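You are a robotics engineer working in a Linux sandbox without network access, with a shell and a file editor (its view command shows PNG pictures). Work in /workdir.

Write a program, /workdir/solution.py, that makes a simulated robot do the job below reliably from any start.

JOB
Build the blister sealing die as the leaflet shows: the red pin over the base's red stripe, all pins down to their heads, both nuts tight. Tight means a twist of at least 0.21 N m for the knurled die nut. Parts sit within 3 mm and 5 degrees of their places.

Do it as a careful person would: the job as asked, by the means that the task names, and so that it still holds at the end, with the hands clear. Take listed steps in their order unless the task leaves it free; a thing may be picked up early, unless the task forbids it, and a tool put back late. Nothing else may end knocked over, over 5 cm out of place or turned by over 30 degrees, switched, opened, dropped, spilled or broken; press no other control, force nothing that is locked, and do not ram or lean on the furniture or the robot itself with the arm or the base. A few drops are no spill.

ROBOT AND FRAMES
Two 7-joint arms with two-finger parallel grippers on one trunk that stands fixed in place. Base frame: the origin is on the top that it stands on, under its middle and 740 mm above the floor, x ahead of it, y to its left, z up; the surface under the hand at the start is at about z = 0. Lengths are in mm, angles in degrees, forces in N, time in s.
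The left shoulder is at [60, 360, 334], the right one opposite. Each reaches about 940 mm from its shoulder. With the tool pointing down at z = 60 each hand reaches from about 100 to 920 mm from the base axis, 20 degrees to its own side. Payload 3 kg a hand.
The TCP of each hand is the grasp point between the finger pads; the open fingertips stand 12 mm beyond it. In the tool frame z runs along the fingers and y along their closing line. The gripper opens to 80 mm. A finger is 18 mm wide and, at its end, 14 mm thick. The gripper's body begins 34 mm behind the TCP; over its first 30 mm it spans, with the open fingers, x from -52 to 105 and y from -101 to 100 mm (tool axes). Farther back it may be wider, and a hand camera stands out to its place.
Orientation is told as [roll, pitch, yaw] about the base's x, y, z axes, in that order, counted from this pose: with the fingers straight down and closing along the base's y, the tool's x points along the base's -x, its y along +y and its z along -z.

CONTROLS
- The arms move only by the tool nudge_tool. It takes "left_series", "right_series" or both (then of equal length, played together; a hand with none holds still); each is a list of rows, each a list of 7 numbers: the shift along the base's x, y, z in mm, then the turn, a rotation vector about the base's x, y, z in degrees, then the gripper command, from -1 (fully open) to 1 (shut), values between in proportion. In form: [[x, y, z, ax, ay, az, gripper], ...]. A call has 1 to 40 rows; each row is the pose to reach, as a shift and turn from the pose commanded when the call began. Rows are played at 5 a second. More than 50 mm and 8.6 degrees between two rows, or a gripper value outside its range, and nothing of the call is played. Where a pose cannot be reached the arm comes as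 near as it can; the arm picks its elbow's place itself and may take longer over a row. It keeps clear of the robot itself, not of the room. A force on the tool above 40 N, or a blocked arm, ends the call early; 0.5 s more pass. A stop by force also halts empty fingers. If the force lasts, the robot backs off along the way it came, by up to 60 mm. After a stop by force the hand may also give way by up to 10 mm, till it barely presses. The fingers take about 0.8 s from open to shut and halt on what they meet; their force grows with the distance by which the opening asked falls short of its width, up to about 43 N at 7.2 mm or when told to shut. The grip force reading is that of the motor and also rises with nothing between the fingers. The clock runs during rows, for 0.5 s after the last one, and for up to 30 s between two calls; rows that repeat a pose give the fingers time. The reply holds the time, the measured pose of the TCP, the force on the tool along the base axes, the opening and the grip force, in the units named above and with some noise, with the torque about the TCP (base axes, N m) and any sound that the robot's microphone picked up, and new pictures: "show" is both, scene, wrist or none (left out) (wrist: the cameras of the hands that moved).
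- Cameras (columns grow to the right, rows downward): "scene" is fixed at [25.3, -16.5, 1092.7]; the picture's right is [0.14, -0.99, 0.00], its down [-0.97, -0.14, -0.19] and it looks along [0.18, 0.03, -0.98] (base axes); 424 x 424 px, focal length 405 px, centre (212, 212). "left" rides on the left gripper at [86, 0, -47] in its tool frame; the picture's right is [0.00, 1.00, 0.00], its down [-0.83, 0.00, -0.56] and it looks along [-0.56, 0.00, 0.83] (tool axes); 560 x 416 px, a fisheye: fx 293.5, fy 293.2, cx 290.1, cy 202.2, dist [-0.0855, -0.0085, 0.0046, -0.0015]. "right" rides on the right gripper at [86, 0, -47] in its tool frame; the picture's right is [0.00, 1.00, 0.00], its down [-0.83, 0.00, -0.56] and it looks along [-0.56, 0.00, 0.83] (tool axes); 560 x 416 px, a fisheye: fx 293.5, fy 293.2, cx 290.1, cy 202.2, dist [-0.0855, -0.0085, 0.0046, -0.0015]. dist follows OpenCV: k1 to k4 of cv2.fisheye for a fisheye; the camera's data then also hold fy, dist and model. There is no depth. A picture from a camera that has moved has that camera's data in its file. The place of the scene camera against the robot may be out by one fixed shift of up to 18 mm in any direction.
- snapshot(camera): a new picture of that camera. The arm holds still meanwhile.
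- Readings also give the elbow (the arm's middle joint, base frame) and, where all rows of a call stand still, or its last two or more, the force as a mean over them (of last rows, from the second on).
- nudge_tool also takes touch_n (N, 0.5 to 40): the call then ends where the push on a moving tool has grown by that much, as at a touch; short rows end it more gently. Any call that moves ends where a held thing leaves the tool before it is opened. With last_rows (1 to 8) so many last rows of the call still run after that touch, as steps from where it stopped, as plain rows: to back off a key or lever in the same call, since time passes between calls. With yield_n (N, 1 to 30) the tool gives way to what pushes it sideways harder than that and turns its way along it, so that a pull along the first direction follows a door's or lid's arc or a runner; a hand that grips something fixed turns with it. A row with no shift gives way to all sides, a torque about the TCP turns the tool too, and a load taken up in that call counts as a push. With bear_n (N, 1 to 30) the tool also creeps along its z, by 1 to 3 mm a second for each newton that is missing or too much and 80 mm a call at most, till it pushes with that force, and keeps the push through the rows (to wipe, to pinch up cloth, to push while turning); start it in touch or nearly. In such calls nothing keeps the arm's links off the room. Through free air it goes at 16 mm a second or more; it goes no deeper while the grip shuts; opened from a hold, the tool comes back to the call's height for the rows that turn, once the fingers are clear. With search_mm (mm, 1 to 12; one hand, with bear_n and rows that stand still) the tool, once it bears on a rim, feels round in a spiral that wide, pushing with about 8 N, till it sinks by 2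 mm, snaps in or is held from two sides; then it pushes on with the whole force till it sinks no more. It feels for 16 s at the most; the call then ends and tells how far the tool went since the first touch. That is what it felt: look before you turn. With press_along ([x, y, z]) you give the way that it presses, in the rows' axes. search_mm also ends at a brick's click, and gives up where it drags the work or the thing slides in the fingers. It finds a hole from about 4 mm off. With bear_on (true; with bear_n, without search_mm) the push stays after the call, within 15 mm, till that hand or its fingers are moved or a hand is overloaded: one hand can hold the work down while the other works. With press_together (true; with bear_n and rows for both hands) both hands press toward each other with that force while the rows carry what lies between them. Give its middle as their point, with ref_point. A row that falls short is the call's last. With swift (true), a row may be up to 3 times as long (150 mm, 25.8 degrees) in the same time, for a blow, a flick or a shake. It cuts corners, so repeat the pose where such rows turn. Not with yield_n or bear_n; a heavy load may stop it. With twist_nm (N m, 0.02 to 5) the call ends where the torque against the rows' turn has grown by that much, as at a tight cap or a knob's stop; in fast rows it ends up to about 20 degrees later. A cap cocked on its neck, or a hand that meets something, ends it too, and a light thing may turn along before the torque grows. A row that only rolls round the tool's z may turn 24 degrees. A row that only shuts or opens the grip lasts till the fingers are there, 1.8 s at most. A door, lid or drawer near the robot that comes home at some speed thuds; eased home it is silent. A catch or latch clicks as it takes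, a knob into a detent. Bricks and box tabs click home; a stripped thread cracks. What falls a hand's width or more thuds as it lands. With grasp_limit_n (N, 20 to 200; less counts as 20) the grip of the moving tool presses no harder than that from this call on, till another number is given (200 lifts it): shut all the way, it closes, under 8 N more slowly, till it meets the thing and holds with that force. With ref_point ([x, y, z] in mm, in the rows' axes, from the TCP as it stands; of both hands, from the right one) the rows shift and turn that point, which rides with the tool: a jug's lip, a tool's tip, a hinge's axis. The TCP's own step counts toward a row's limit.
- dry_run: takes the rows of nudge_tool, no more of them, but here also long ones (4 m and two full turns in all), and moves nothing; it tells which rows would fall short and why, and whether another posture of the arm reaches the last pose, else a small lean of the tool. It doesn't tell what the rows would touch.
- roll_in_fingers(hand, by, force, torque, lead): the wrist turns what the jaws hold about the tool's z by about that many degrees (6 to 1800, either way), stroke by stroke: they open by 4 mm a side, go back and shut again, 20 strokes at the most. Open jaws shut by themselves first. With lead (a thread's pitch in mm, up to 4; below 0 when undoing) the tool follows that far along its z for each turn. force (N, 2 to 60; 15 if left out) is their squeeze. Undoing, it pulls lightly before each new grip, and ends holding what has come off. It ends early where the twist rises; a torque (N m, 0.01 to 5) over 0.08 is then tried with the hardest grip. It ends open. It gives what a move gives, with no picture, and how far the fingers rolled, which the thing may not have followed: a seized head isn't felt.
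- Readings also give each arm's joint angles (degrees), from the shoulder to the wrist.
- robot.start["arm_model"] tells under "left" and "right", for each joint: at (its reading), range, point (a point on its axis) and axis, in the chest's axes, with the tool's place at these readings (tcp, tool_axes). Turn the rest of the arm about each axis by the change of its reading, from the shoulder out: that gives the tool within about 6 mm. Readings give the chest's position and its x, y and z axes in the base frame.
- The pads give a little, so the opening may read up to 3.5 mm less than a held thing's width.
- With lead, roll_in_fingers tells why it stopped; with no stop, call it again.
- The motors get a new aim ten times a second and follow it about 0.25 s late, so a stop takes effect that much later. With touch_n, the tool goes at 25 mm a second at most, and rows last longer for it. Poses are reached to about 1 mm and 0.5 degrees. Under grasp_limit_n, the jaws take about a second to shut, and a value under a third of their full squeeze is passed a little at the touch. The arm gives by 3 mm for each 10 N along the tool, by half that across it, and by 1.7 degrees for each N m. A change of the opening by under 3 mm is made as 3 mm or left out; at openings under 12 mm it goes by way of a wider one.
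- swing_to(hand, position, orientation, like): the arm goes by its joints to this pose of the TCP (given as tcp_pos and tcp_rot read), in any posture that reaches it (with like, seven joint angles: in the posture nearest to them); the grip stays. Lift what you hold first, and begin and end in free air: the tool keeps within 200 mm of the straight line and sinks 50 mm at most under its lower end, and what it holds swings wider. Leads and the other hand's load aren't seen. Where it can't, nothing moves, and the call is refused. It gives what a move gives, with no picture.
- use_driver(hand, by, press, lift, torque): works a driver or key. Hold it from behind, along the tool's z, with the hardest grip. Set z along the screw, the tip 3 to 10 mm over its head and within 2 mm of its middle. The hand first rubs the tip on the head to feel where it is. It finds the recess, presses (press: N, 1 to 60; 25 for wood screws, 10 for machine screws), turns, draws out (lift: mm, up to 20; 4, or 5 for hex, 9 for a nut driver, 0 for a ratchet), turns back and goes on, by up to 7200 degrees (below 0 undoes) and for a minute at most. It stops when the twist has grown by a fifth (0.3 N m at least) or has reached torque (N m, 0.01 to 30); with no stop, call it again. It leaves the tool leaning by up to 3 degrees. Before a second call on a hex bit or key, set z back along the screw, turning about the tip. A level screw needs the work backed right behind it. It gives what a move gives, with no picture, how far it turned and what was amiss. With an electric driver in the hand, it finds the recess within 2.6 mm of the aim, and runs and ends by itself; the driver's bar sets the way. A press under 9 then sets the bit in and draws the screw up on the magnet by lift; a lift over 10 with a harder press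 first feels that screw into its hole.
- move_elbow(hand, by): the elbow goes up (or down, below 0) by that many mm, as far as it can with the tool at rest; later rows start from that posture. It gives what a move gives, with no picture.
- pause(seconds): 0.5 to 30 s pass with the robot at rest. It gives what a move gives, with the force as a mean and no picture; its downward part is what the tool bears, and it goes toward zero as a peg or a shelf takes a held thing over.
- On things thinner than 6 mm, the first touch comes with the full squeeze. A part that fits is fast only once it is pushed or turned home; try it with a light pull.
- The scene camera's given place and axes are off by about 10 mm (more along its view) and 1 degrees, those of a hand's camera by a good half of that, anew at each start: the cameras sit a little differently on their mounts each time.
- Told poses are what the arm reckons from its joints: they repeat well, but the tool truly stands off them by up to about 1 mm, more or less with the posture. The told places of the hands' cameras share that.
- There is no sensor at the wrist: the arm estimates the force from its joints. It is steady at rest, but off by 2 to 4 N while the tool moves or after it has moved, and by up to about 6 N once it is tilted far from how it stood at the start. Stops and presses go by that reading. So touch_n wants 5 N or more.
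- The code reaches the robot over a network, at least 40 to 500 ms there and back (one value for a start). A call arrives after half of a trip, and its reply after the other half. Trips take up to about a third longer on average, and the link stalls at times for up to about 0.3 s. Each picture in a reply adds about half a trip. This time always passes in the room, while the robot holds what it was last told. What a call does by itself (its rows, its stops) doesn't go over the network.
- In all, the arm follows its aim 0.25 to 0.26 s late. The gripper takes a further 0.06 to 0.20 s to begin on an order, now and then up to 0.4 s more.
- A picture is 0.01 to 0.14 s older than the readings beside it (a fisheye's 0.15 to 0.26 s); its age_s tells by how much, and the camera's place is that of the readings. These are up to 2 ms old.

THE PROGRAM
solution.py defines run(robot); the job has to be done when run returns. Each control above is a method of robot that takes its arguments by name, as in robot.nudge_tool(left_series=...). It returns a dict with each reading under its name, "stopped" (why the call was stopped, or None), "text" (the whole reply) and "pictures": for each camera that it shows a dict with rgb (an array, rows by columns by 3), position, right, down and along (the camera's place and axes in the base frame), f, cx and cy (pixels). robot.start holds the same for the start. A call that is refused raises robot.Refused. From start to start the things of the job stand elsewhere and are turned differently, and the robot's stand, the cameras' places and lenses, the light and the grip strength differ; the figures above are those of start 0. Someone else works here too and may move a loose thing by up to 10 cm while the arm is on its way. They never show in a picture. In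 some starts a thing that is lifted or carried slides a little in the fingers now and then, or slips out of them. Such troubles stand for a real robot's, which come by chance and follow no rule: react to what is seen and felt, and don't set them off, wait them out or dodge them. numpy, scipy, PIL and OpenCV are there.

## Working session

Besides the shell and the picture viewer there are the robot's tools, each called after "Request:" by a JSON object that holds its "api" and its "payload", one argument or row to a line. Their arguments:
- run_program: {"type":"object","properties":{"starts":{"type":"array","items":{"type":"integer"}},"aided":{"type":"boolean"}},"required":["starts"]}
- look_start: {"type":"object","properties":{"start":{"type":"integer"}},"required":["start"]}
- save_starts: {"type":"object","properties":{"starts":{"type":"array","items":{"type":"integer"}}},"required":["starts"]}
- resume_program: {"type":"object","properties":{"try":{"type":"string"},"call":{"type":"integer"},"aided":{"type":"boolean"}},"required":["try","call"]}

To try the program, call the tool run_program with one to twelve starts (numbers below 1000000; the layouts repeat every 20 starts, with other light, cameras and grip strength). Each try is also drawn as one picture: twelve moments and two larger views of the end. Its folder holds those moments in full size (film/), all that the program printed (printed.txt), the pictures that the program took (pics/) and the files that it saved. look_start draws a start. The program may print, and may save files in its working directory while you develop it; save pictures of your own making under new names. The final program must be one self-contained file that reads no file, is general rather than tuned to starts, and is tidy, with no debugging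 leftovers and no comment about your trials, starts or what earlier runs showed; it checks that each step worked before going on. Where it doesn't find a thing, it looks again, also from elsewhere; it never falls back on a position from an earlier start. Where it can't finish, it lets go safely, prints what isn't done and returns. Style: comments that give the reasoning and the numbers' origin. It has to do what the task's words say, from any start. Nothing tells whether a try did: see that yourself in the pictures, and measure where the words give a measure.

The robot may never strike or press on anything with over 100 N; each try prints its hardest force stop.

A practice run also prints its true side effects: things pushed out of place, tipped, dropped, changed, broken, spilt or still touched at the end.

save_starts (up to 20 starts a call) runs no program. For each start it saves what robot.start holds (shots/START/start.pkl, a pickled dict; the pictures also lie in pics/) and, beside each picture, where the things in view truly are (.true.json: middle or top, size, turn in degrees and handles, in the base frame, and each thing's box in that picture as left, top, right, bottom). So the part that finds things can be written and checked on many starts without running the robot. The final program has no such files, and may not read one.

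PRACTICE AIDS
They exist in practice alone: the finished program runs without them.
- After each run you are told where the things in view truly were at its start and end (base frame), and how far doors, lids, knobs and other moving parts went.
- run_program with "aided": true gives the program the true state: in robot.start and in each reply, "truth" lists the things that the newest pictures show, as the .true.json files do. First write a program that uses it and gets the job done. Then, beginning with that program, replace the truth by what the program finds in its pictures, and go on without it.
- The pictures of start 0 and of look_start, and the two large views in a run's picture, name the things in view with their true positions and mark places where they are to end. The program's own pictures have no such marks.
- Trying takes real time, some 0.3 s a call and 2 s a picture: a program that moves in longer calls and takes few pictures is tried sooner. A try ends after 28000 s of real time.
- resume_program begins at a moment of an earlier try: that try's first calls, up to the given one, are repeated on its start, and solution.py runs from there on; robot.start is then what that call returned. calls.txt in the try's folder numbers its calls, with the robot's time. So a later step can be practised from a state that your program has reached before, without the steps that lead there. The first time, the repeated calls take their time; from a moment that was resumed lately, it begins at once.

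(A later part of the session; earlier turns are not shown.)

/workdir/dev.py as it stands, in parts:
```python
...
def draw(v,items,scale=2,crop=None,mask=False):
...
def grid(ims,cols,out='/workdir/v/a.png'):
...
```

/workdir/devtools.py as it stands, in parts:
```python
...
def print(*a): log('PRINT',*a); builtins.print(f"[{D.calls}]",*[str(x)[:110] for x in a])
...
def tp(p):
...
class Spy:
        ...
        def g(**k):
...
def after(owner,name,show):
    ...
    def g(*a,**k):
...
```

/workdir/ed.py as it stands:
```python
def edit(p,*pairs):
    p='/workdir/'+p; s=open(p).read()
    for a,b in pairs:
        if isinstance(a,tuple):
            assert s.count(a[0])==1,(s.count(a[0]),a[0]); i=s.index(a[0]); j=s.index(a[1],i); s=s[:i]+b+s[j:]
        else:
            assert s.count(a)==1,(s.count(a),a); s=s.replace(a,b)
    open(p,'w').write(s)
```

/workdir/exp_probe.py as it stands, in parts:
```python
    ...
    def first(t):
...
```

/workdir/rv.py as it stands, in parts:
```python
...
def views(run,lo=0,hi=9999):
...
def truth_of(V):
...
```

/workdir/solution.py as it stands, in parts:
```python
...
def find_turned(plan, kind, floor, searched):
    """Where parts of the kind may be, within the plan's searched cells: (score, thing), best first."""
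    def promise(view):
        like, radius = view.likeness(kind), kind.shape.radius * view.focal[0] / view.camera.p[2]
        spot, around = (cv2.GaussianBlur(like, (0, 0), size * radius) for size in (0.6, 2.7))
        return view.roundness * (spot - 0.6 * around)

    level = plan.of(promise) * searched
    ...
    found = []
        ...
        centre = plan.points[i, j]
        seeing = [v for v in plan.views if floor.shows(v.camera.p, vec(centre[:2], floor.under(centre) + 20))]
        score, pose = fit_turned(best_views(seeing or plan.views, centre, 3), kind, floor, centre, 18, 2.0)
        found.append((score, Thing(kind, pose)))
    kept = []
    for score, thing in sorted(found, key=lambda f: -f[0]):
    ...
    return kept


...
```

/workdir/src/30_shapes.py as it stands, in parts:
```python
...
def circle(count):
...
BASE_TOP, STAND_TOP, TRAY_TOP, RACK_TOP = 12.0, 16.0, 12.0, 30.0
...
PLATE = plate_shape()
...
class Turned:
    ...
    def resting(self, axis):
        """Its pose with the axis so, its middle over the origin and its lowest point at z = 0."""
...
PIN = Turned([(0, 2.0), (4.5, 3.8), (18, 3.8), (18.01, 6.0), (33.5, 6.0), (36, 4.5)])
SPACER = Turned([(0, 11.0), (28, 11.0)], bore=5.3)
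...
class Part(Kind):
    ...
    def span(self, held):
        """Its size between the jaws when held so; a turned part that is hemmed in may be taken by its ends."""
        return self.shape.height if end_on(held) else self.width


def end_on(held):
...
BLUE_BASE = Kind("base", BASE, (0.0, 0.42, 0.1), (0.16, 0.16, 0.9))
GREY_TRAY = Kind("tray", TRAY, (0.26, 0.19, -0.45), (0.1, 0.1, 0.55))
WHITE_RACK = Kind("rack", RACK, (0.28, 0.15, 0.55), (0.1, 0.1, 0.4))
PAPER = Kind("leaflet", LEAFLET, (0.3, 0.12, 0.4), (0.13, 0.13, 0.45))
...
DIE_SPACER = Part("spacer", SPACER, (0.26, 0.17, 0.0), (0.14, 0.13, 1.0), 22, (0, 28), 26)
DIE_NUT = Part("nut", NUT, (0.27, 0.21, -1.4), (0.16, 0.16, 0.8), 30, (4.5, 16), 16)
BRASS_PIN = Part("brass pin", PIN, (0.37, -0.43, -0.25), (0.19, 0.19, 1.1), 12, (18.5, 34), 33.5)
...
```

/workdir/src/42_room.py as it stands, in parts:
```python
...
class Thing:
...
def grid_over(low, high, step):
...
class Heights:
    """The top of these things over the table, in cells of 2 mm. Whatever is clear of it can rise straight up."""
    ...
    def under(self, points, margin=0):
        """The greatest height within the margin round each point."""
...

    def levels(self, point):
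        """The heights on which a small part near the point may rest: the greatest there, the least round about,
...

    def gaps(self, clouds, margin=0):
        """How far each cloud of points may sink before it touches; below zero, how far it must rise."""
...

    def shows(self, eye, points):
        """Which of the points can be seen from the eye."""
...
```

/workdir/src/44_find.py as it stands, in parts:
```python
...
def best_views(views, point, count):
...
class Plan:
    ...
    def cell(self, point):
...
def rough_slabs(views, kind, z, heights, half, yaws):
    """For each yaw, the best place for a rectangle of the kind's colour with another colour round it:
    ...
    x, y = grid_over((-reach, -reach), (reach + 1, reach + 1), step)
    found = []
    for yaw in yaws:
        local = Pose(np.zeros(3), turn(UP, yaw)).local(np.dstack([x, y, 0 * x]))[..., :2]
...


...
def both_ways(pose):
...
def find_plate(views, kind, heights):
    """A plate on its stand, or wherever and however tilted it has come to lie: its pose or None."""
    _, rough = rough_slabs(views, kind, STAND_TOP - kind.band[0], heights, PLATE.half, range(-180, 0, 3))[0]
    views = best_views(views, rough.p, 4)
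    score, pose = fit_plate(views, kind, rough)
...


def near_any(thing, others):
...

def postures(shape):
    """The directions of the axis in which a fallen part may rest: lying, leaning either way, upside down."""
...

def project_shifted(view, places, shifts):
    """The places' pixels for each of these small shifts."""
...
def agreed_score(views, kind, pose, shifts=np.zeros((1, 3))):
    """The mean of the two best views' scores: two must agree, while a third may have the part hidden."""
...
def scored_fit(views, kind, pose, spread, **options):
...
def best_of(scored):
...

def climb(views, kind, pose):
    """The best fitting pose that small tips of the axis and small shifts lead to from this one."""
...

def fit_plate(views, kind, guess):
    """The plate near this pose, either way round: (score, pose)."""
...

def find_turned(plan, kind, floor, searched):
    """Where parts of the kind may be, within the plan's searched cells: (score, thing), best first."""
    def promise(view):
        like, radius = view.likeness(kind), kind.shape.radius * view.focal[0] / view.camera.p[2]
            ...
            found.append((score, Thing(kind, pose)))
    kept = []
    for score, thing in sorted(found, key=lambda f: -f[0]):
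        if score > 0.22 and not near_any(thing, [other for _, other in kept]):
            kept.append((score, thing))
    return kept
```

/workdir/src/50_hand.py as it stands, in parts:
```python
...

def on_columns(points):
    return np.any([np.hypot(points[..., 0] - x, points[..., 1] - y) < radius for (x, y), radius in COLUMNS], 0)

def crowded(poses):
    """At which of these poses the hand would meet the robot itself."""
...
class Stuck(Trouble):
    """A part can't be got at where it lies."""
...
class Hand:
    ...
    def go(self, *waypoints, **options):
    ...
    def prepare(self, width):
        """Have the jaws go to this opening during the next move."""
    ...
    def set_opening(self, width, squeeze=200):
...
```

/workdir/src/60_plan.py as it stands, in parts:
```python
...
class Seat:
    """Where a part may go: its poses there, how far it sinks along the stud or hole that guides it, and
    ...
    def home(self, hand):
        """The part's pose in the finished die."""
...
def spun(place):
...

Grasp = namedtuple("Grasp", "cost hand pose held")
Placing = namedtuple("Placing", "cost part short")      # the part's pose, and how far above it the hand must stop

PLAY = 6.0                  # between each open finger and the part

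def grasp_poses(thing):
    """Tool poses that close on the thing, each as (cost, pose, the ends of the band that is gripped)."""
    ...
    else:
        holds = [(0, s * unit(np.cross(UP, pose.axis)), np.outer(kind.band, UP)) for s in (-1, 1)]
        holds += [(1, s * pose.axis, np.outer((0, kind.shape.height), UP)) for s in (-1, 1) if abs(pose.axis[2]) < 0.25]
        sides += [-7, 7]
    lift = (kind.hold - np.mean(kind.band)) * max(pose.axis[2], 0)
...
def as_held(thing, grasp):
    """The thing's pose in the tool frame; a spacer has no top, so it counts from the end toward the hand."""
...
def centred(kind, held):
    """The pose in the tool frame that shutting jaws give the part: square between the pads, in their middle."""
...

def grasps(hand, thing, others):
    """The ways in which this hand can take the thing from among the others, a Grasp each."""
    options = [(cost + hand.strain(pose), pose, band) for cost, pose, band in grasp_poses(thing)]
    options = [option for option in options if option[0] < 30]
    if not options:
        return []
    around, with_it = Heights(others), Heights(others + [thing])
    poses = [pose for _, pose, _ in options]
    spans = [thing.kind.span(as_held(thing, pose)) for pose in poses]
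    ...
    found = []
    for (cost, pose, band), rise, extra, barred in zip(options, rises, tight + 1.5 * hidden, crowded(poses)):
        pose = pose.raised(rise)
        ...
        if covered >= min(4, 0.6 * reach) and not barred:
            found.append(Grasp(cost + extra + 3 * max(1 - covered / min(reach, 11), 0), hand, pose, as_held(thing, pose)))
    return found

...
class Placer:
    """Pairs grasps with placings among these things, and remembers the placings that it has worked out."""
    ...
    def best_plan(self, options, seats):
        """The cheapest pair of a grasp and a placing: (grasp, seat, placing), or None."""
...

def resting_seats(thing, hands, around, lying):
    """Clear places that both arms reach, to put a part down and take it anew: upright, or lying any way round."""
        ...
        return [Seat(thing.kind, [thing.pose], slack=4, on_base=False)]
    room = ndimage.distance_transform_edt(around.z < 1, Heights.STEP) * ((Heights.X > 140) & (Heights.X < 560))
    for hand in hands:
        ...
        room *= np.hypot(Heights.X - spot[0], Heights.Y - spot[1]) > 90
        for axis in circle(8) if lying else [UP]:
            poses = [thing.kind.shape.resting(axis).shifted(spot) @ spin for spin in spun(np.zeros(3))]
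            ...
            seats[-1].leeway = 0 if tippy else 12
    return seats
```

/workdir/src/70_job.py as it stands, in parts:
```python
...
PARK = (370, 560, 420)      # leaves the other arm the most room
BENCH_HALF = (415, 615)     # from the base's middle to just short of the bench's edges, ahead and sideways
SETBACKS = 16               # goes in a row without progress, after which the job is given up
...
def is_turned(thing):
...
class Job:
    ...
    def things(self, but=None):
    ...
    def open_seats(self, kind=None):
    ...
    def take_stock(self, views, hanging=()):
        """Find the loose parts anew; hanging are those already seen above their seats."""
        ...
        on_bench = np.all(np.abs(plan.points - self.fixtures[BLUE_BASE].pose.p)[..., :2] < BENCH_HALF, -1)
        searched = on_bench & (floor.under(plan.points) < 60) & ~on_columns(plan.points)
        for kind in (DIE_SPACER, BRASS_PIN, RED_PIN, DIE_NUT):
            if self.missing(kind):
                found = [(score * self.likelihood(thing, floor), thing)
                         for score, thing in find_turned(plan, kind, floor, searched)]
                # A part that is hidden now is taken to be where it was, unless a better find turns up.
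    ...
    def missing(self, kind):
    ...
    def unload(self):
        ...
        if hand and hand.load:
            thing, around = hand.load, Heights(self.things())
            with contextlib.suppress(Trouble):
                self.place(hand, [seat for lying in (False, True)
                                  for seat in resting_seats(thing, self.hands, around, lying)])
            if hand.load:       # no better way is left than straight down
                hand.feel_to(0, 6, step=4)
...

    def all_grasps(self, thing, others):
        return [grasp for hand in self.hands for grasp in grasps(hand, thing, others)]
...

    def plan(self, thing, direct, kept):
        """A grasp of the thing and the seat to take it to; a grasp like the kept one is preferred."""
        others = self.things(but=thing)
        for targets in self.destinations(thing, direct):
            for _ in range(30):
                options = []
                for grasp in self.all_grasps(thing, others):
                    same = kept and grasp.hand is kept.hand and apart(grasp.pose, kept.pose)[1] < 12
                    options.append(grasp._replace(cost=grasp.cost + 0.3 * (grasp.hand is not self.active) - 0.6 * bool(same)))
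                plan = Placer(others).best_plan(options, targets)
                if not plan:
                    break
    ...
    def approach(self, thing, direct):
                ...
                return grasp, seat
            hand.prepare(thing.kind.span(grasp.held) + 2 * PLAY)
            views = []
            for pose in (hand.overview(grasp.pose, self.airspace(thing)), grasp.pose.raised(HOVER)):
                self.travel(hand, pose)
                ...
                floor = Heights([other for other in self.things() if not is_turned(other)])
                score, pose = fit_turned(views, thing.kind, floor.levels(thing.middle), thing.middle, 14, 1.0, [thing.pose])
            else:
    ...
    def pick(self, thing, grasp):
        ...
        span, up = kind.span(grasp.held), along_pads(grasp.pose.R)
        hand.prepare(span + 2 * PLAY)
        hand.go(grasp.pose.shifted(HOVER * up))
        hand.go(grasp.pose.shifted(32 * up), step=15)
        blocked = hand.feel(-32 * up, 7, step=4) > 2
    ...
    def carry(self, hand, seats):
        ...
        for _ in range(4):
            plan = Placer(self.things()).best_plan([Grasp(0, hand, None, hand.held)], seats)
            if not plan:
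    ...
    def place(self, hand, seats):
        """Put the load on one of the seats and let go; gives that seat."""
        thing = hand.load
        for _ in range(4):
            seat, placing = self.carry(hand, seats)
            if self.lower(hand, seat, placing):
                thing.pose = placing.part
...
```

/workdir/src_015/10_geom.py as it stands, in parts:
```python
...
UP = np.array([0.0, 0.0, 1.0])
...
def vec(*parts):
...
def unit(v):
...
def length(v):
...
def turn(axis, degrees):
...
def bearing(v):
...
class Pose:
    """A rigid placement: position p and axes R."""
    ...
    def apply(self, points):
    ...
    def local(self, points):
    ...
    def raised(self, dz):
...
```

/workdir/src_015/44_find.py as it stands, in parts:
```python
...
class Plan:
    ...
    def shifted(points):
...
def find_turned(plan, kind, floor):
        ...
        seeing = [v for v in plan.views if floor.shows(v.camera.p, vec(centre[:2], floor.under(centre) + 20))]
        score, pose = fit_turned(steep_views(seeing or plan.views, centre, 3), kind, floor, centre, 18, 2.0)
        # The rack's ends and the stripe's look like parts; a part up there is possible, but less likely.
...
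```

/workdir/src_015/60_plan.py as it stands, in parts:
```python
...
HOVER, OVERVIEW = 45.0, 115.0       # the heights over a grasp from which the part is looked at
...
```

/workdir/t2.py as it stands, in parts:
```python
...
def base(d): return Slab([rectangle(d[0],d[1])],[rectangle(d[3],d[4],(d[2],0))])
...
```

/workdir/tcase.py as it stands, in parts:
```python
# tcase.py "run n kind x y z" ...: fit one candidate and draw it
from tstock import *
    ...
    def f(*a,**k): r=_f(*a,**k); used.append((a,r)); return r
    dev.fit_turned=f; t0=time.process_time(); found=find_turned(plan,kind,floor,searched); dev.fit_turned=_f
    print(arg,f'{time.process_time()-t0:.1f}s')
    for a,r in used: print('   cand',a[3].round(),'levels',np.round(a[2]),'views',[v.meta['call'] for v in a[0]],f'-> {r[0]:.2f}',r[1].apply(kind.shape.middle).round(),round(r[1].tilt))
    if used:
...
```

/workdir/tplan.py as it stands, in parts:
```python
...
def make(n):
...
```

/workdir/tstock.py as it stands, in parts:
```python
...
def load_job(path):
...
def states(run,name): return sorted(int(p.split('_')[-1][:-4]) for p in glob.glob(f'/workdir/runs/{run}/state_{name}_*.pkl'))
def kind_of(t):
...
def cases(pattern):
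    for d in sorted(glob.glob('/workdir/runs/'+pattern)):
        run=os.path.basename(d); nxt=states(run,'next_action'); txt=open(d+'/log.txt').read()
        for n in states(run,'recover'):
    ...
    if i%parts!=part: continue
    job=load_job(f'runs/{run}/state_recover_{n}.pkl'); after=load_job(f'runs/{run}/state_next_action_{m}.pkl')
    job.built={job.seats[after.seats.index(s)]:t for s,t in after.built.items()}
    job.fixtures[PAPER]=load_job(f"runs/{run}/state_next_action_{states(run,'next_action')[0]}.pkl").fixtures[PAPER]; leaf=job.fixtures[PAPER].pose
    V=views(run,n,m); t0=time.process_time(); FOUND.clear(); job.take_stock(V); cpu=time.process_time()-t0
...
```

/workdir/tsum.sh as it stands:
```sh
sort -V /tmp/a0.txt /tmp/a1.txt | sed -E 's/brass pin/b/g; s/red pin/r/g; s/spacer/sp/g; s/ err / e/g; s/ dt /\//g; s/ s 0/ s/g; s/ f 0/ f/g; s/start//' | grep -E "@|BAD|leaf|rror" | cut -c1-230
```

View /workdir/v/a.png

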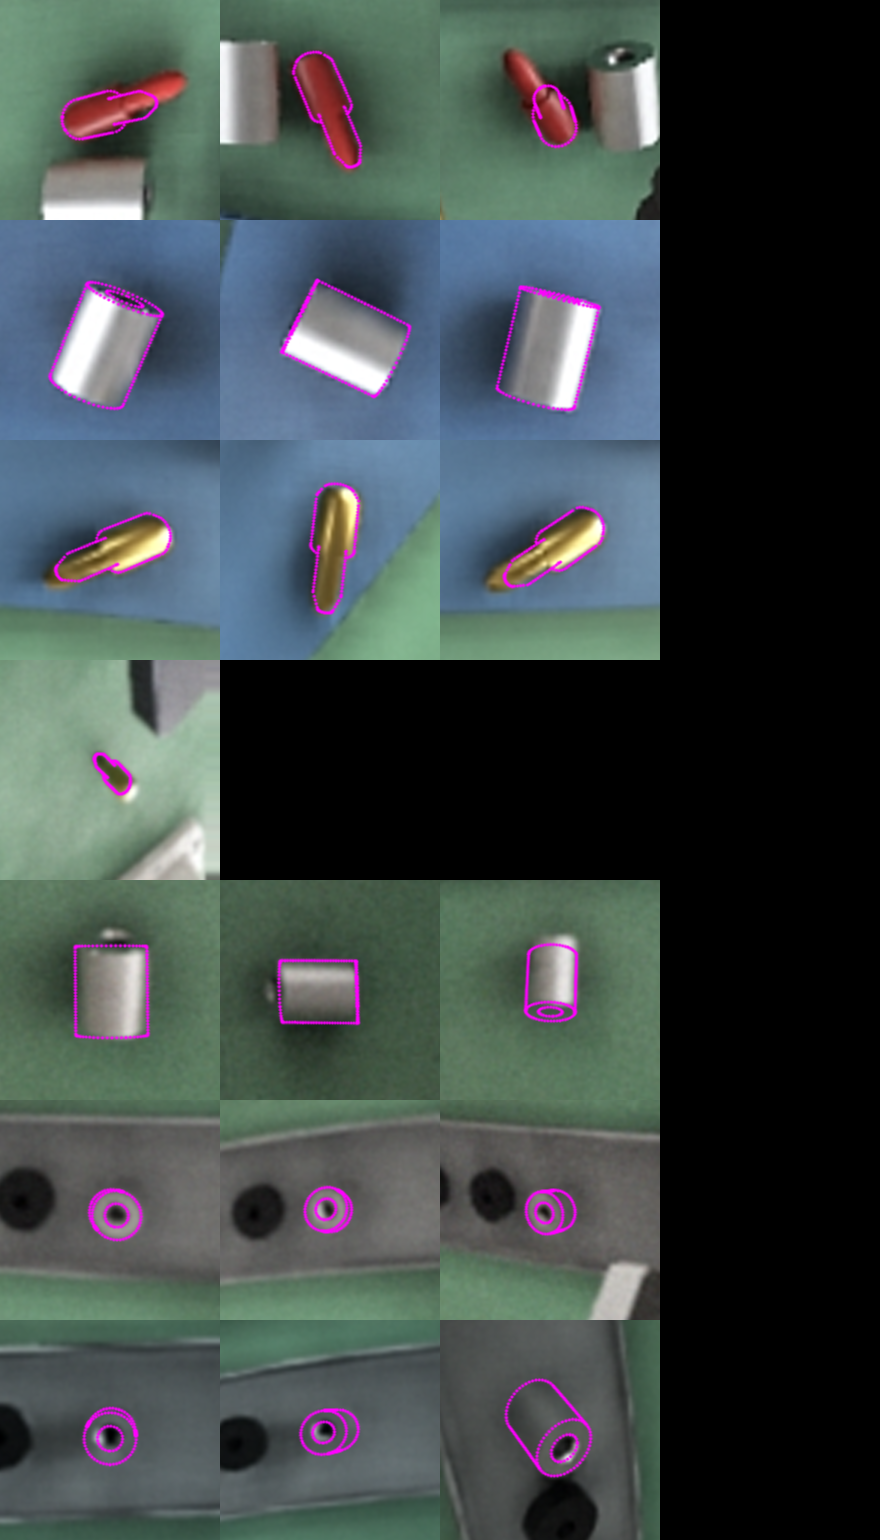

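```bash
cd /workdir && python - <<'EOF'
from ed import edit
edit('src/44_find.py',
(("def climb(views","def fit_plate(views"),'''def climb(views, kind, pose, pivots, lifts):
    """The best fitting pose that small turns about these axes and small shifts lead to from this one."""
    steps, best = (-3, -1.5, 0, 1.5, 3), 0.0
    shifts = np.array(list(itertools.product(steps, steps, lifts)))
    for _ in range(5):
        middle = pose.apply(kind.shape.middle)
        trials = [pose] + [Pose(middle, turn(pivot, degrees)) @ pose.shifted(-middle) for pivot in pivots for degrees in (-8, 8)]
        scores = np.array([agreed_score(views, kind, trial, shifts) for trial in trials])
        if scores.max() < best + 0.01:
            break
        trial, shift = np.unravel_index(scores.argmax(), scores.shape)
        best, pose = scores.max(), trials[trial].shifted(shifts[shift])
    return pose


def fit_turned(views, kind, levels, centre, radius, step):
    """The part of this kind near the centre, in whatever posture it rests on one of the levels: (score, pose)."""
    x, y = grid_over((-radius, -radius), (radius + 0.1, radius + 0.1), step)
    shifts = np.column_stack([x.ravel(), y.ravel(), 0 * x.ravel()])

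    def rough(axes, count):
        found = []
        for axis, level in itertools.product(axes, levels):
            pose = kind.shape.resting(axis).shifted(vec(centre[:2], level))
            scores = agreed_score(views, kind, pose, shifts)
            found.append((scores.max(), pose.shifted(shifts[scores.argmax()])))
        return [pose for _, pose in sorted(found, key=lambda entry: -entry[0])[:count]]

    def fitted(pose, odds, spread):
        score, pose = scored_fit(views, kind, pose, spread)
        return odds * score, pose

    # The freer a fit is, the better it looks by chance; so the odds go down from standing to lying to leaning.
    fits = [fitted(pose, 1, (3, 3, 0.7, 0, 0, 0)) for pose in rough([UP], 2)]
    if best_of(fits)[0] < 0.7:
        lying = rough(circle(16)[:8] if kind.shape is SPACER else [*circle(16), -UP], 3)
        fits += [fitted(climb(views, kind, pose, [UP], [0]), 0.95, (3, 3, 0.7, 0, 0, 8)) for pose in lying]
        if 0.2 < best_of(fits)[0] < 0.6:
            odds = 0.85 if len(levels) > 1 else 0.7       # with or without an edge to lean on
            fits += [fitted(climb(views, kind, pose, [UP, np.cross(UP, pose.axis + 1e-6)], (-3, 0, 3)), odds, (3, 3, 2, 12, 12, 12))
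                     for pose in lying[:1] + rough([*(circle(10) + UP), *(circle(10) - 0.6 * UP)], 2)]
    return best_of(fits)


'''),
(("def postures(shape)","def project_shifted"),''),
(("def find_turned(plan","    def promise"),'''def find_turned(plan, kind, floor, searched, wanted):
    """Where parts of the kind may be, within the plan's searched cells: (score, thing), best first.
    The search ends early once as many as are wanted have been seen clearly."""
'''),
(("    found = []\n    for i, j in sorted(peaks","    return kept"),'''    kept = []
    for i, j in sorted(peaks, key=lambda p: -level[tuple(p)])[:20]:
        centre = plan.points[i, j]
        seeing = [v for v in plan.views if floor.shows(v.camera.p, vec(centre[:2], floor.under(centre) + 20))]
        score, pose = fit_turned(best_views(seeing or plan.views, centre, 3), kind, floor.levels(centre), centre, 18, 2.0)
        thing = Thing(kind, pose)
        if score > 0.22 and searched[plan.cell(thing.middle)]:
            ranked, kept = sorted(kept + [(score, thing)], key=lambda entry: -entry[0]), []
            for entry in ranked:
                if not near_any(entry[1], [other for _, other in kept]):
                    kept.append(entry)
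        if sum(score > 0.6 for score, _ in kept) >= wanted:
            break
'''))
edit('src/70_job.py',
("fit_turned(views, thing.kind, floor.levels(thing.middle), thing.middle, 14, 1.0, [thing.pose])","fit_turned(views, thing.kind, floor.levels(thing.middle), thing.middle, 14, 1.0)"),
("find_turned(plan, kind, floor, searched)]","find_turned(plan, kind, floor, searched, self.missing(kind))]"),
("""        searched = on_bench & (floor.under(plan.points) < 60) & ~on_columns(plan.points)
""","""        fitted = Heights([thing for thing in self.things() if is_turned(thing)])
        searched = on_bench & (floor.under(plan.points) < 60) & (fitted.under(plan.points) == 0) & ~on_columns(plan.points)
"""))
edit('tcase.py',("find_turned(plan,kind,floor,searched)","find_turned(plan,kind,floor,searched,9)"))
EOF
python tcase.py "019_start0 369 r 397 86 6" "019_start0 571 s 321 79 23" "019_start12 217 b 291 -63 18" "019_start15 89 b 28 146 18" "017_start15 90 s 365 -140 11" "017_start15 171 s 386 -396 18" "019_start18 97 s 416 -369 18" "019_start14 243 b 372 -169 11" "019_start4 357 b 291 23 18" "019_start18 529 n 439 -307 15" "019_start18 639 n 444 -487 19"
```

```text
019_start0 369 r 397 86 6 1.2s
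   cand [390.  86.  20.] levels [0.] views [377, 373, 385] -> 0.66 [397.  87.   6.] 90
019_start0 571 s 321 79 23 1.8s
   cand [310.  82.  20.] levels [12.] views [591, 587, 583] -> 0.58 [321.  79.  23.] 90
   cand [334.  78.  20.] levels [12.] views [575, 579, 587] -> 0.63 [321.  79.  23.] 90
019_start12 217 b 291 -63 18 1.8s
   cand [286. -58.  20.] levels [12.] views [229, 237, 233] -> 0.57 [291. -63.  18.] 90
019_start15 89 b 28 146 18 1.3s
   cand [ 22. 154.  20.] levels [0.] views [123] -> 0.59 [ 19. 158.   6.] 90
017_start15 90 s 365 -140 11 2.2s
   cand [ 354. -138.   20.] levels [0.] views [106, 122, 110] -> 0.47 [ 366. -140.   11.] 90
   cand [ 378. -142.   20.] levels [0.] views [106, 122, 135] -> 0.44 [ 366. -140.   12.] 90
017_start15 171 s 386 -396 18 1.6s
   cand [ 390. -402.   20.] levels [4.] views [227, 223, 215] -> 0.57 [ 386. -395.   18.] 0
019_start18 97 s 416 -369 18 1.1s
   cand [ 418. -378.   20.] levels [4.] views [153, 149, 106] -> 0.41 [ 415. -369.   20.] 0
019_start14 243 b 372 -169 11 1.2s
   cand [ 378. -166.   20.] levels [0.] views [247, 251, 259] -> 0.36 [ 372. -170.   11.] 114
019_start4 357 b 291 23 18 1.3s
   cand [282.  22.  21.] levels [12.] views [373, 365, 361] -> 0.43 [290.  23.  19.] 90
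019_start18 529 n 439 -307 15 1.8s
   cand [ 434. -302.   20.] levels [4. 0.] views [538, 534, 542] -> 0.59 [ 437. -307.   16.] 26
019_start18 639 n 444 -487 19 1.4s
   cand [ 438. -490.   20.] levels [4. 0.] views [645, 649, 653] -> 0.65 [ 443. -487.   19.] 90
```

```bash
cd /workdir && python - <<'EOF'
from ed import edit
edit('src/42_room.py',(("    def levels(self","    def gaps(self"),''))
edit('src/44_find.py',
('''def fit_turned(views, kind, levels, centre, radius, step):
    """The part of this kind near the centre, in whatever posture it rests on one of the levels: (score, pose)."""
''','''def fit_turned(views, kind, floor, centre, radius, step):
    """The part of this kind near the centre, in whatever posture it rests: (score, pose)."""
    around = floor.under(centre + np.vstack([0 * UP, 10 * circle(8), 22 * circle(8)]))
    # It rests on what is there, on the lowest floor round about or, since the die is hollow, on the base.
    levels = [around[0], around.min(), BASE_TOP if around.max() > 45 else around[0]]
    levels = {round(level / 3): level for level in levels}.values()
'''),
("0.85 if len(levels) > 1 else 0.7","0.85 if np.ptp(around) > 3 else 0.7"),
("kind, floor.levels(centre), centre, 18","kind, floor, centre, 18"),
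('''    _, rough = rough_slabs(views, kind, STAND_TOP - kind.band[0], heights, PLATE.half, range(-180, 0, 3))[0]
''','''    _, rough = best_of(rough_slabs(views, kind, z - kind.band[0], heights, PLATE.half, range(-180, 0, 3))[0]
                       for z in (STAND_TOP, 50))        # 50 is the height of the cavity plate's top in the die
'''))
edit('src/70_job.py',("floor.levels(thing.middle), thing.middle, 14, 1.0)","floor, thing.middle, 24, 1.5)"))
edit('tcase.py',("'levels',np.round(a[2]),",""))
EOF
(python tstock.py 0 2 > /tmp/a0.txt 2>&1 &  python tstock.py 1 2 > /tmp/a1.txt 2>&1; wait); sh tsum.sh
```

```text
0 122 14s b@[392 -95 6]/90 e0.5/0 s.65 f.00 | sp@[380 -14 11]/90 e0.2/0 s.63 f.45
0 204 18s b@[392 -95 6]/90 e1.2/0 s.67 f.28 | b@[102 69 6]/90 e1.1/0 s.54 f.28 | sp@[182 128 11]/90 e1.0/0 s.64 f.43
0 287 20s b@[392 -95 6]/90 e1.2/0 s.65 f.26 | b@[102 69 6]/90 e2.6/0 s.46 f.26 | r@[397 86 6]/90 e1.1/0 s.65 f.31 | sp@[356 65 23]/89 e0.5/1 s.61 f.48
0 369 18s leaflet [515.52 30.32 0. ] | b@[392 -95 6]/90 e1.2/0 s.68 f.23 | b@[102 69 6]/90 e0.9/0 s.50 f.23 | r@[397 86 6]/90 e0.9/0 s.66 f.32 | sp@[396 114 11]/90 e0.8/0 s.64 f.43
0 445 24s b@[392 -95 6]/90 e0.2/0 s.64 f.24 | b@[102 69 6]/90 e2.5/0 s.46 f.24 | r@[397 86 6]/90 e0.9/0 s.65 f.33 | BAD sp@[394 113 11]/90 e585.0/0 s.56 f.61
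0 571 24s leaflet [608.72 0.18 0. ] | b@[392 -95 6]/90 e1.1/0 s.70 f.29 | b@[102 69 6]/90 e1.8/0 s.53 f.29 | r@[557 -43 6]/90 e1.4/0 s.73 f.32 | sp@[321 79 23]/90 e0.2/0 s.63 f.46
4 187 11s gasket@[277 -208 42]/15 e1.4/0 s.00 f.00
4 357 15s b@[291 23 18]/90 e1.0/0 s.43 f.31
5 363 17s b@[355 24 6]/90 e1.3/0 s.52 f.40
5 473 15s b@[453 95 6]/90 e2.0/3 s.56 f.36
5 554 17s leaflet [527.71 -116.9 0. ] | b@[455 -3 6]/90 e0.8/0 s.54 f.37
5 785 6s leaflet [528.99 -117.45 0. ]
12 147 19s b@[282 -71 18]/90 e1.3/0 s.50 f.28
12 217 21s b@[291 -63 18]/90 e0.3/0 s.57 f.28
12 293 14s b@[213 -108 18]/90 e2.2/4 s.53 f.26
12 377 17s b@[388 -106 6]/90 e0.4/0 s.54 f.29
12 457 15s b@[388 -106 6]/90 e0.5/0 s.56 f.28
12 631 6s b@[473 256 6]/90 e0.7/0 s.62 f.00
12 789 15s b@[386 -162 6]/90 e0.5/0 s.57 f.31
13 302 16s b@[104 -102 6]/90 e1.2/0 s.57 f.29
13 557 13s leaflet [576.31 -190.02 0. ] | b@[577 -22 6]/90 e1.0/0 s.57 f.34
13 726 14s leaflet [575.23 -186.67 0. ] | b@[340 -31 6]/90 e0.5/0 s.64 f.34 | b@[577 -22 6]/90 e1.3/0 s.58 f.34
13 906 6s leaflet [574.58 -188.62 0. ] | b@[340 -31 6]/90 e0.6/0 s.65 f.00 | b@[400 -21 6]/90 e0.9/0 s.65 f.00
13 988 17s leaflet [574.5 -188.03 0. ] | b@[517 6 6]/90 e0.9/0 s.65 f.34 | b@[400 -21 6]/90 e0.7/0 s.59 f.34
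14 243 14s b@[372 -169 11]/112 e0.6/2 s.43 f.39
15 89 22s BAD b@[28 146 18]/0 e19.8/90 s.00 f.59
15 90 20s BAD b@[28 146 18]/0 e24.9/90 s.00 f.63 | sp@[365 -140 11]/90 e1.2/0 s.47 f.52
15 350 16s gasket@[220 -365 42]/15 e0.9/0 s.00 f.00
18 97 18s BAD sp@[416 -369 18]/0 e130.4/90 s.41 f.47
18 529 16s nut@[439 -307 15]/28 e1.7/2 s.59 f.32
18 639 5s nut@[444 -487 19]/90 e1.3/0 s.65 f.00
```

```bash
cd /workdir && cat > tfalse.py <<'EOF'
from tstock import *
import dev
ims=[]; used=[]; _f=dev.fit_turned
def f(*a,**k): r=_f(*a,**k); used.append((a,r)); return r
dev.fit_turned=f
for arg in sys.argv[1:]:
    run,n=arg.split(); n=int(n); m=[q for q in states(run,'next_action') if q>n][0]
    job=load_job(f'runs/{run}/state_recover_{n}.pkl'); after=load_job(f'runs/{run}/state_next_action_{m}.pkl')
    job.built={job.seats[after.seats.index(s)]:t for s,t in after.built.items()}
    job.fixtures[PAPER]=load_job(f"runs/{run}/state_next_action_{states(run,'next_action')[0]}.pkl").fixtures[PAPER]
    V=views(run,n,m); used.clear(); job.take_stock(V); T=[t for t in truth_of(V) if kind_of(t)]
    bad=[(a,r) for a,r in used if r[0]>0.38 and all(length(r[1].apply(a[1].shape.middle)-vec(t['centre']))>15 or kind_of(t) is not a[1] for t in T)]
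    for a,r in sorted(bad,key=lambda b:-b[1][0])[:3]:
        print(arg,a[1].name,round(r[0],2),r[1].apply(a[1].shape.middle).round(),round(r[1].tilt),[v.meta['call'] for v in a[0]])
        ims+=[draw(v,[(a[1].shape,r[1])],2,170) for v in a[0][:2]]+[np.zeros((170,170,3))]*(2-len(a[0][:2]))
grid(ims,6)
EOF
python tfalse.py "019_start0 445" "019_start18 97" "017_start15 90" "019_start5 363" "019_start14 243"
```

```text
019_start0 445 spacer 0.61 [ 52. 588.  11.] 90 [465]
019_start0 445 spacer 0.45 [297. 171.  11.] 90 [457, 453, 473]
019_start0 445 spacer 0.42 [-1. 39. 14.] 0 [477, 453, 449]
019_start18 97 spacer 0.47 [407. 201.  11.] 90 [138, 134, 157]
019_start18 97 spacer 0.45 [403.  44.  12.] 90 [157, 142, 134]
019_start18 97 spacer 0.43 [ 396. -498.   16.] 90 [153, 149, 142]
017_start15 90 brass pin 0.63 [ 18. 165.   6.] 90 [110]
017_start15 90 spacer 0.52 [363. 200.  11.] 90 [131, 127, 150]
017_start15 90 spacer 0.49 [366.  43.  12.] 90 [150, 135, 127]
019_start5 363 brass pin 0.4 [265. 390.  10.] 116 [419, 423, 408]
019_start14 243 brass pin 0.39 [348. -82.  30.] 0 [259, 263, 275]
```

View /workdir/v/a.png

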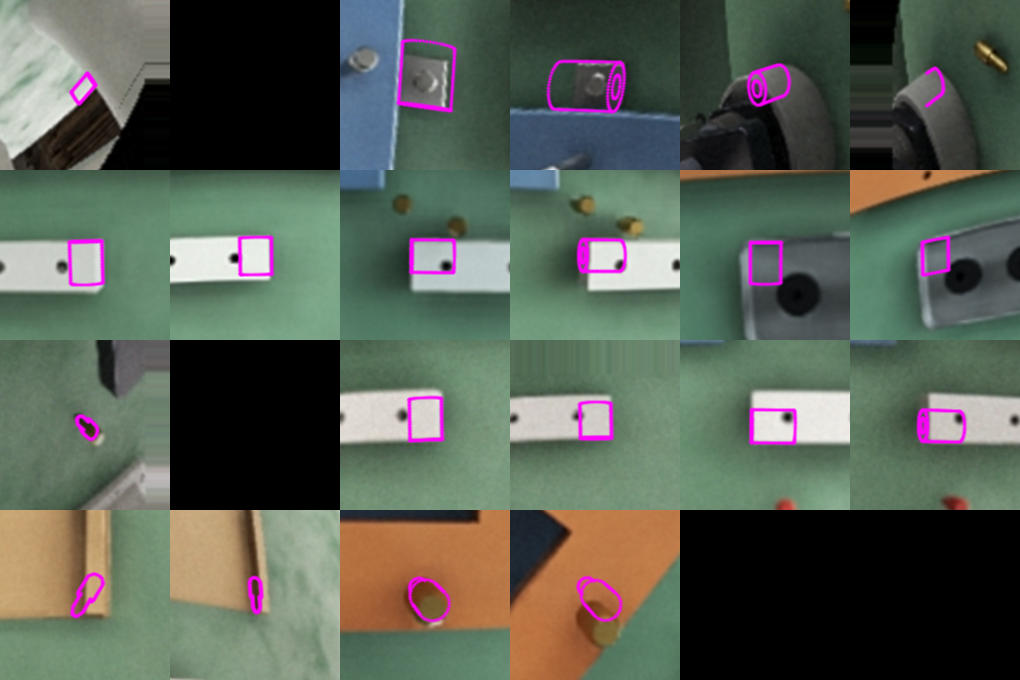

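```bash
cd /workdir && python - <<'EOF'
from ed import edit
edit('src/44_find.py',
("""        score, pose = fit_turned(best_views(seeing or plan.views, centre, 3), kind, floor, centre, 18, 2.0)
        thing = Thing(kind, pose)
""","""        views = best_views(seeing or plan.views, centre, 3)
        score, pose = fit_turned(views, kind, floor, centre, 18, 2.0)
        thing = Thing(kind, pose)
        # One view tells no depth; and the corners of rack and clamps look like a part sunk into them.
        if len(views) < 2 or thing.middle[2] < floor.under(thing.middle) < 45:
            score *= 0.7
"""))
edit('src/50_hand.py',("""def on_columns(points):
    return np.any([np.hypot(points[..., 0] - x, points[..., 1] - y) < radius for""","""def on_columns(points, margin=0):
    return np.any([np.hypot(points[..., 0] - x, points[..., 1] - y) < radius + margin for"""))
edit('src/70_job.py',("~on_columns(plan.points)","~on_columns(plan.points, 15)"),("BENCH_HALF = (415, 615)","BENCH_HALF = (410, 605)"))
EOF
cat > tmc.py <<'EOF'
# tmc.py kind n seed: fallen parts at random places; how many have no plan
from tplan import *
k={'b':BRASS_PIN,'s':DIE_SPACER,'n':DIE_NUT}[sys.argv[1]]; rng=np.random.default_rng(int(sys.argv[3])); fails=0; rest=0; N=int(sys.argv[2]); t00=time.process_time()
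for it in range(N):
    n=int(rng.integers(20)); j=make(n); B=j.fixtures[BLUE_BASE].pose
    j.fixtures[WHITE_RACK]=Thing(WHITE_RACK,Pose([B.p[0]+110,120,30],turn(UP,-90))) if False else Thing(WHITE_RACK,Pose([B.p[0]+110,120 if B.p[1]<-50 else 270,30],turn(UP,-90)))
    upto={'s':0,'b':4+int(rng.integers(3)),'n':8}[sys.argv[1]]
    for s in j.seats[:upto]:
        th=next((t for t in j.loose if t.kind is s.kind),None)
        if th: j.loose.remove(th)
        j.built[s]=Thing(s.kind,s.home(j.hands[0]))
    old=next((t for t in j.loose if t.kind is k),None)
    if old: j.loose.remove(old)
    H=Heights(j.things())
    while True:
        src=old.pose.p if old else vec(400,0,0); p=vec((src+rng.random()*(B.p-src))[:2]+rng.normal(0,45,2),0)
        ax=turn(UP,rng.uniform(0,360))[:,0] if k is not DIE_NUT or rng.random()<0.3 else UP*rng.choice([-1,1])
        pose=k.shape.resting(ax).shifted(p); z=H.under(pose.apply(k.shape.bulk))
        if np.ptp(z)<1 and z[0]<60 and not on_columns(pose.apply(k.shape.bulk),5).any(): break
    th=Thing(k,pose.raised(z[0])); j.loose.append(th)
    try: j.plan(th,True,None); rest+=not j.last[1].on_base
    except Trouble as e:
        fails+=1; print('FAIL it',it,'layout',n,'at',th.middle.round(),'az',round(bearing(ax)),'tilt',round(th.pose.tilt),'rel die',(th.middle-B.p).round()[:2],'leaf',j.fixtures[PAPER].pose.local(th.middle).round()[:2],'tray',j.fixtures[GREY_TRAY].pose.local(th.middle).round()[:2],flush=True)
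print(k.name,'fails',fails,'rest',rest,'of',N,f'{(time.process_time()-t00)/N:.1f}s each')
EOF
(timeout 550 python tmc.py b 60 1 > /tmp/m0.txt 2>&1 & (timeout 270 python tmc.py s 40 1;  timeout 270 python tmc.py n 20 1) > /tmp/m1.txt 2>&1; wait); cat /tmp/m0.txt /tmp/m1.txt
```

```text
FAIL it 3 layout 18 at [368.  94.   6.] az -136 tilt 90 rel die [ 68. 224.] leaf [-164. -148.] tray [-495.  -23.]
FAIL it 6 layout 16 at [276. 133.   6.] az -77 tilt 90 rel die [-24. 163.] leaf [-163. -223.] tray [-387. -212.]
FAIL it 8 layout 13 at [ 262. -102.   18.] az 101 tilt 90 rel die [12. 28.] leaf [ -64. -165.] tray [-305. -116.]
FAIL it 9 layout 9 at [335.  84.   6.] az -111 tilt 90 rel die [ 35. 164.] leaf [-186. -176.] tray [-341. -110.]
FAIL it 10 layout 14 at [ 403. -121.    6.] az 152 tilt 90 rel die [103.   9.] leaf [ -48. -102.] tray [-294.   -8.]
FAIL it 11 layout 12 at [331. -95.   6.] az -68 tilt 90 rel die [81. 35.] leaf [ -83. -136.] tray [-202.  -59.]
FAIL it 14 layout 15 at [ 338. -134.    6.] az 131 tilt 90 rel die [88. -4.] leaf [  41. -128.] tray [-292.  -48.]
FAIL it 18 layout 13 at [331. 123.   6.] az 103 tilt 90 rel die [ 81. 253.] leaf [-285.  -84.] tray [-535.  -63.]
FAIL it 20 layout 15 at [252. -90.  18.] az -142 tilt 90 rel die [ 2. 40.] leaf [  -3. -214.] tray [-336. -134.]
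FAIL it 23 layout 5 at [242.  -5.  18.] az -78 tilt 90 rel die [-8. 25.] leaf [-135. -223.] tray [-155. -145.]
FAIL it 27 layout 14 at [390. -79.   6.] az 162 tilt 90 rel die [90. 51.] leaf [ -91. -116.] tray [-337.  -19.]
FAIL it 33 layout 5 at [354. -41.   6.] az 30 tilt 90 rel die [104. -11.] leaf [ -99. -111.] tray [-137.  -29.]
spacer fails 0 rest 9 of 40 4.5s each
FAIL it 1 layout 2 at [ 390. -149.   12.] az -180 tilt 180 rel die [ 140. -119.] leaf [107. -41.] tray [-91.  21.]
FAIL it 7 layout 2 at [ 294. -207.    8.] az -180 tilt 180 rel die [  44. -177.] leaf [ 169. -134.] tray [-28. -71.]
nut fails 2 rest 11 of 20 13.1s each
```

```bash
cd /workdir && python - <<'EOF'
from ed import edit
edit('src/30_shapes.py',
('''        """Its size between the jaws when held so; a turned part that is hemmed in may be taken by its ends."""
        return self.shape.height if end_on(held) else self.width
''','''        """Its size between the jaws when held so; a turned part that is hemmed in may be taken askew or by its ends."""
        return self.shape.height if end_on(held) else self.width + round(20 * np.tan(np.arcsin(abs(held.axis[1]))))
'''))
edit('src/60_plan.py',
('''Grasp = namedtuple("Grasp", "cost hand pose held")
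''','''Grasp = namedtuple("Grasp", "cost hand pose span held")     # span before the jaws shut, held after it
'''),
('''def grasp_poses(thing):''','''def grasp_poses(thing, askew):'''),
('''        holds = [(0, s * unit(np.cross(UP, pose.axis)), np.outer(kind.band, UP)) for s in (-1, 1)]
''','''        # Jaws that come down askew turn a lying part square as they shut; a slender one the more readily.
        skews = range(-45, 46, 15) if kind.shape is PIN else (-20, 0, 20)
        holds = [(2 * abs(skew / 30), s * turn(UP, skew) @ unit(np.cross(UP, pose.axis)), np.outer(kind.band, UP))
                 for s in (-1, 1) for skew in (skews if askew and abs(pose.axis[2]) < 0.5 else [0])]
'''),
('''def grasps(hand, thing, others):''','''def grasps(hand, thing, others, askew):'''),
("grasp_poses(thing)]","grasp_poses(thing, askew)]"),
("for (cost, pose, band), rise, extra, barred in zip(options, rises, tight + 1.5 * hidden, crowded(poses)):","for (cost, pose, band), span, rise, extra, barred in zip(options, spans, rises, tight + 1.5 * hidden, crowded(poses)):"),
('''            found.append(Grasp(cost + extra + 3 * max(1 - covered / min(reach, 11), 0), hand, pose, as_held(thing, pose)))
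''','''            cost += extra + 3 * max(1 - covered / min(reach, 11), 0)
            found.append(Grasp(cost, hand, pose, span, centred(thing.kind, as_held(thing, pose))))
'''),
(('def resting_seats(','    room = ndimage'),'''RESTING_AXES = ([UP], circle(8), [-UP])     # upright, lying any way round, upside down


def resting_seats(kind, hands, around, axes):
    """Clear places that both arms reach, to put a turned part down with one of these axes and take it anew."""
'''),
(('        for axis in circle(8) if lying','    return seats'),'''        for axis in axes:
            poses = [kind.shape.resting(axis).shifted(spot) @ spin for spin in spun(np.zeros(3))]
            tippy = kind.shape is PIN and axis[2] != 0       # a pin stands only if it is set down truly
            seats.append(Seat(kind, poses, slack=1 if tippy else 4, on_base=False))
            seats[-1].leeway = 0 if tippy else 12
'''))
edit('src/70_job.py',
('''            thing, around = hand.load, Heights(self.things())
            with contextlib.suppress(Trouble):
                self.place(hand, [seat for lying in (False, True)
                                  for seat in resting_seats(thing, self.hands, around, lying)])
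''','''            thing = hand.load
            with contextlib.suppress(Trouble):
                self.place(hand, self.rests(thing, Heights(self.things()), np.vstack(RESTING_AXES)))
'''),
(('    def all_grasps(','    def plan(self'),'''    def all_grasps(self, thing, others, askew=False):
        return [grasp for hand in self.hands for grasp in grasps(hand, thing, others, askew)]

    def rests(self, thing, around, axes):
        """Where the thing may be put down; a plate goes back on its stand."""
        if is_turned(thing):
            return resting_seats(thing.kind, self.hands, around, axes)
        top = self.stands[thing.kind].pose.raised(-thing.kind.band[0])
        return [Seat(thing.kind, both_ways(top), slack=4, on_base=False)]

    def destinations(self, thing, onward, direct):
        """The seats; failing those, resting places from which the part can go on, upright ones first."""
        if direct:
            yield onward
        others = self.things(but=thing)
        placer = Placer(others)
        for axes in RESTING_AXES:
            rests = []
            for rest in self.rests(thing, placer.around, axes):
                plan = placer.best_plan(self.all_grasps(Thing(thing.kind, rest.local[0]), others), onward)
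                if plan:
                    rest.cost = plan[0].cost + plan[1].cost + plan[2].cost + length(rest.local[0].p - thing.pose.p) / 1000
                    rests.append(rest)
            rests.sort(key=lambda rest: rest.cost)
            yield rests[:12]
            onward = onward + rests[:2]     # so that an upside-down nut gets upright by way of its side

'''),
('''        for targets in self.destinations(thing, direct):
            for _ in range(30):
                options = []
                for grasp in self.all_grasps(thing, others):
''','''        for targets in self.destinations(thing, self.open_seats(thing.kind), direct):
            for _ in range(30):
                options = []
                for grasp in self.all_grasps(thing, others, askew=True):
'''),
('''                plan = Placer(others).best_plan(options, targets)
''','''                if not options:
                    raise Stuck(f"the {thing.kind.name} is hemmed in")
                plan = Placer(others).best_plan(options, targets)
'''),
('''            hand.prepare(thing.kind.span(grasp.held) + 2 * PLAY)
            views = []
''','''            hand.prepare(80)        # the fingers are then out of the picture's middle
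            views = []
'''),
('''        hand.prepare(span + 2 * PLAY)
        hand.go(grasp.pose.shifted(HOVER * up))
''','''        hand.prepare(grasp.span + 2 * PLAY)
        hand.go(grasp.pose.shifted(HOVER * up))
        hand.set_opening(grasp.span + 2 * PLAY)
'''),
("Grasp(0, hand, None, hand.held)","Grasp(0, hand, None, None, hand.held)"))
EOF
(timeout 570 python tmc.py b 60 1 > /tmp/m0.txt 2>&1 & (timeout 570 python tmc.py n 30 1) > /tmp/m1.txt 2>&1; wait); cat /tmp/m0.txt /tmp/m1.txt
```

```text
FAIL it 6 layout 16 at [276. 133.   6.] az -77 tilt 90 rel die [-24. 163.] leaf [-163. -223.] tray [-387. -212.]
FAIL it 8 layout 13 at [ 262. -102.   18.] az 101 tilt 90 rel die [12. 28.] leaf [ -64. -165.] tray [-305. -116.]
FAIL it 9 layout 9 at [335.  84.   6.] az -111 tilt 90 rel die [ 35. 164.] leaf [-186. -176.] tray [-341. -110.]
FAIL it 11 layout 12 at [331. -95.   6.] az -68 tilt 90 rel die [81. 35.] leaf [ -83. -136.] tray [-202.  -59.]
FAIL it 18 layout 13 at [331. 123.   6.] az 103 tilt 90 rel die [ 81. 253.] leaf [-285.  -84.] tray [-535.  -63.]
FAIL it 20 layout 15 at [252. -90.  18.] az -142 tilt 90 rel die [ 2. 40.] leaf [  -3. -214.] tray [-336. -134.]
FAIL it 23 layout 5 at [242.  -5.  18.] az -78 tilt 90 rel die [-8. 25.] leaf [-135. -223.] tray [-155. -145.]
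FAIL it 33 layout 5 at [354. -41.   6.] az 30 tilt 90 rel die [104. -11.] leaf [ -99. -111.] tray [-137.  -29.]
FAIL it 40 layout 2 at [330.  25.   6.] az -70 tilt 90 rel die [80. 55.] leaf [ -65. -107.] tray [-262.  -48.]
FAIL it 1 layout 2 at [ 390. -149.   12.] az -180 tilt 180 rel die [ 140. -119.] leaf [107. -41.] tray [-91.  21.]
FAIL it 7 layout 2 at [ 294. -207.    8.] az -180 tilt 180 rel die [  44. -177.] leaf [ 169. -134.] tray [-28. -71.]
FAIL it 25 layout 17 at [ 424. -239.   12.] az -180 tilt 180 rel die [ 124. -259.] leaf [239. -87.] tray [-1. -1.]
nut fails 3 rest 16 of 30 11.6s each
```

```bash
cd /workdir && python - <<'EOF'
from ed import edit
edit('src/60_plan.py',
('''        holds += [(1, s * pose.axis, np.outer((0, kind.shape.height), UP)) for s in (-1, 1) if abs(pose.axis[2]) < 0.25]
''','''        holds += [(1 + abs(skew / 10), s * turn(UP, skew) @ pose.axis, np.outer((0, kind.shape.height), UP))
                  for s in (-1, 1) for skew in ((-20, 0, 20) if askew else [0]) if abs(pose.axis[2]) < 0.25]
'''))
edit('tmc.py',("    try: j.plan(","""    if len(sys.argv)>4:
        if it not in map(int,sys.argv[4:]): continue
        G=j.all_grasps(th,j.things(but=th),True); print(it,'grasps',len(G),[f"{g.hand.side[0]} {g.cost:.1f} {tp(g.pose)}" for g in sorted(G,key=lambda g:g.cost)[:3]])
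        if G: print('   rests',[len(r) for r in j.destinations(th,j.open_seats(k),False)])
    try: j.plan("""))
EOF
(timeout 570 python tmc.py b 41 1 6 9 11 18 33 40 > /tmp/m0.txt 2>&1 & (timeout 570 python tmc.py n 26 1 1 7 25) > /tmp/m1.txt 2>&1; wait); cat /tmp/m0.txt /tmp/m1.txt
```

```text
6 grasps 0 []
FAIL it 6 layout 16 at [276. 133.   6.] az -77 tilt 90 rel die [-24. 163.] leaf [-163. -223.] tray [-387. -212.]
9 grasps 0 []
FAIL it 9 layout 9 at [335.  84.   6.] az -111 tilt 90 rel die [ 35. 164.] leaf [-186. -176.] tray [-341. -110.]
11 grasps 58 ['l 3.7 [331. -95.  15.] [ -10. -178.]', 'l 4.0 [331. -95.  16.] [ -20. -178.]', 'r 4.0 [331. -95.  15.] [ -10. -178.]']
   rests [5, 12, 4]
18 grasps 4 ['l 5.4 [324. 124.  18.] [10. -7.]', 'r 5.7 [324. 124.  18.] [10. -7.]', 'r 6.7 [324. 124.  18.] [-10. 173.]']
   rests [5, 12, 3]
33 grasps 0 []
FAIL it 33 layout 5 at [354. -41.   6.] az 30 tilt 90 rel die [104. -11.] leaf [ -99. -111.] tray [-137.  -29.]
40 grasps 30 ['r 3.8 [330.  25.  15.] [ -10. -180.]', 'l 3.8 [330.  25.  15.] [ -10. -180.]', 'r 4.2 [330.  25.  16.] [20.  0.]']
   rests [5, 2, 0]
brass pin fails 3 rest 3 of 41 3.7s each
1 grasps 0 []
FAIL it 1 layout 2 at [ 390. -149.   12.] az -180 tilt 180 rel die [ 140. -119.] leaf [107. -41.] tray [-91.  21.]
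7 grasps 27 ['l 2.7 [ 294. -207.   17.] [ 10. -45.]', 'l 3.1 [ 294. -207.   16.] [ 20. -45.]', 'r 3.1 [ 294. -207.   16.] [-20. 135.]']
   rests [5, 2, 0]
FAIL it 7 layout 2 at [ 294. -207.    8.] az -180 tilt 180 rel die [  44. -177.] leaf [ 169. -134.] tray [-28. -71.]
25 grasps 462 ['r 0.4 [ 424. -239.   18.] [ 0. 45.]', 'r 0.4 [ 424. -239.   18.] [ 0. 30.]', 'l 0.4 [ 424. -239.   18.] [   0. -135.]']
   rests [5, 3, 0]
FAIL it 25 layout 17 at [ 424. -239.   12.] az -180 tilt 180 rel die [ 124. -259.] leaf [239. -87.] tray [-1. -1.]
nut fails 3 rest 0 of 26 4.8s each
```

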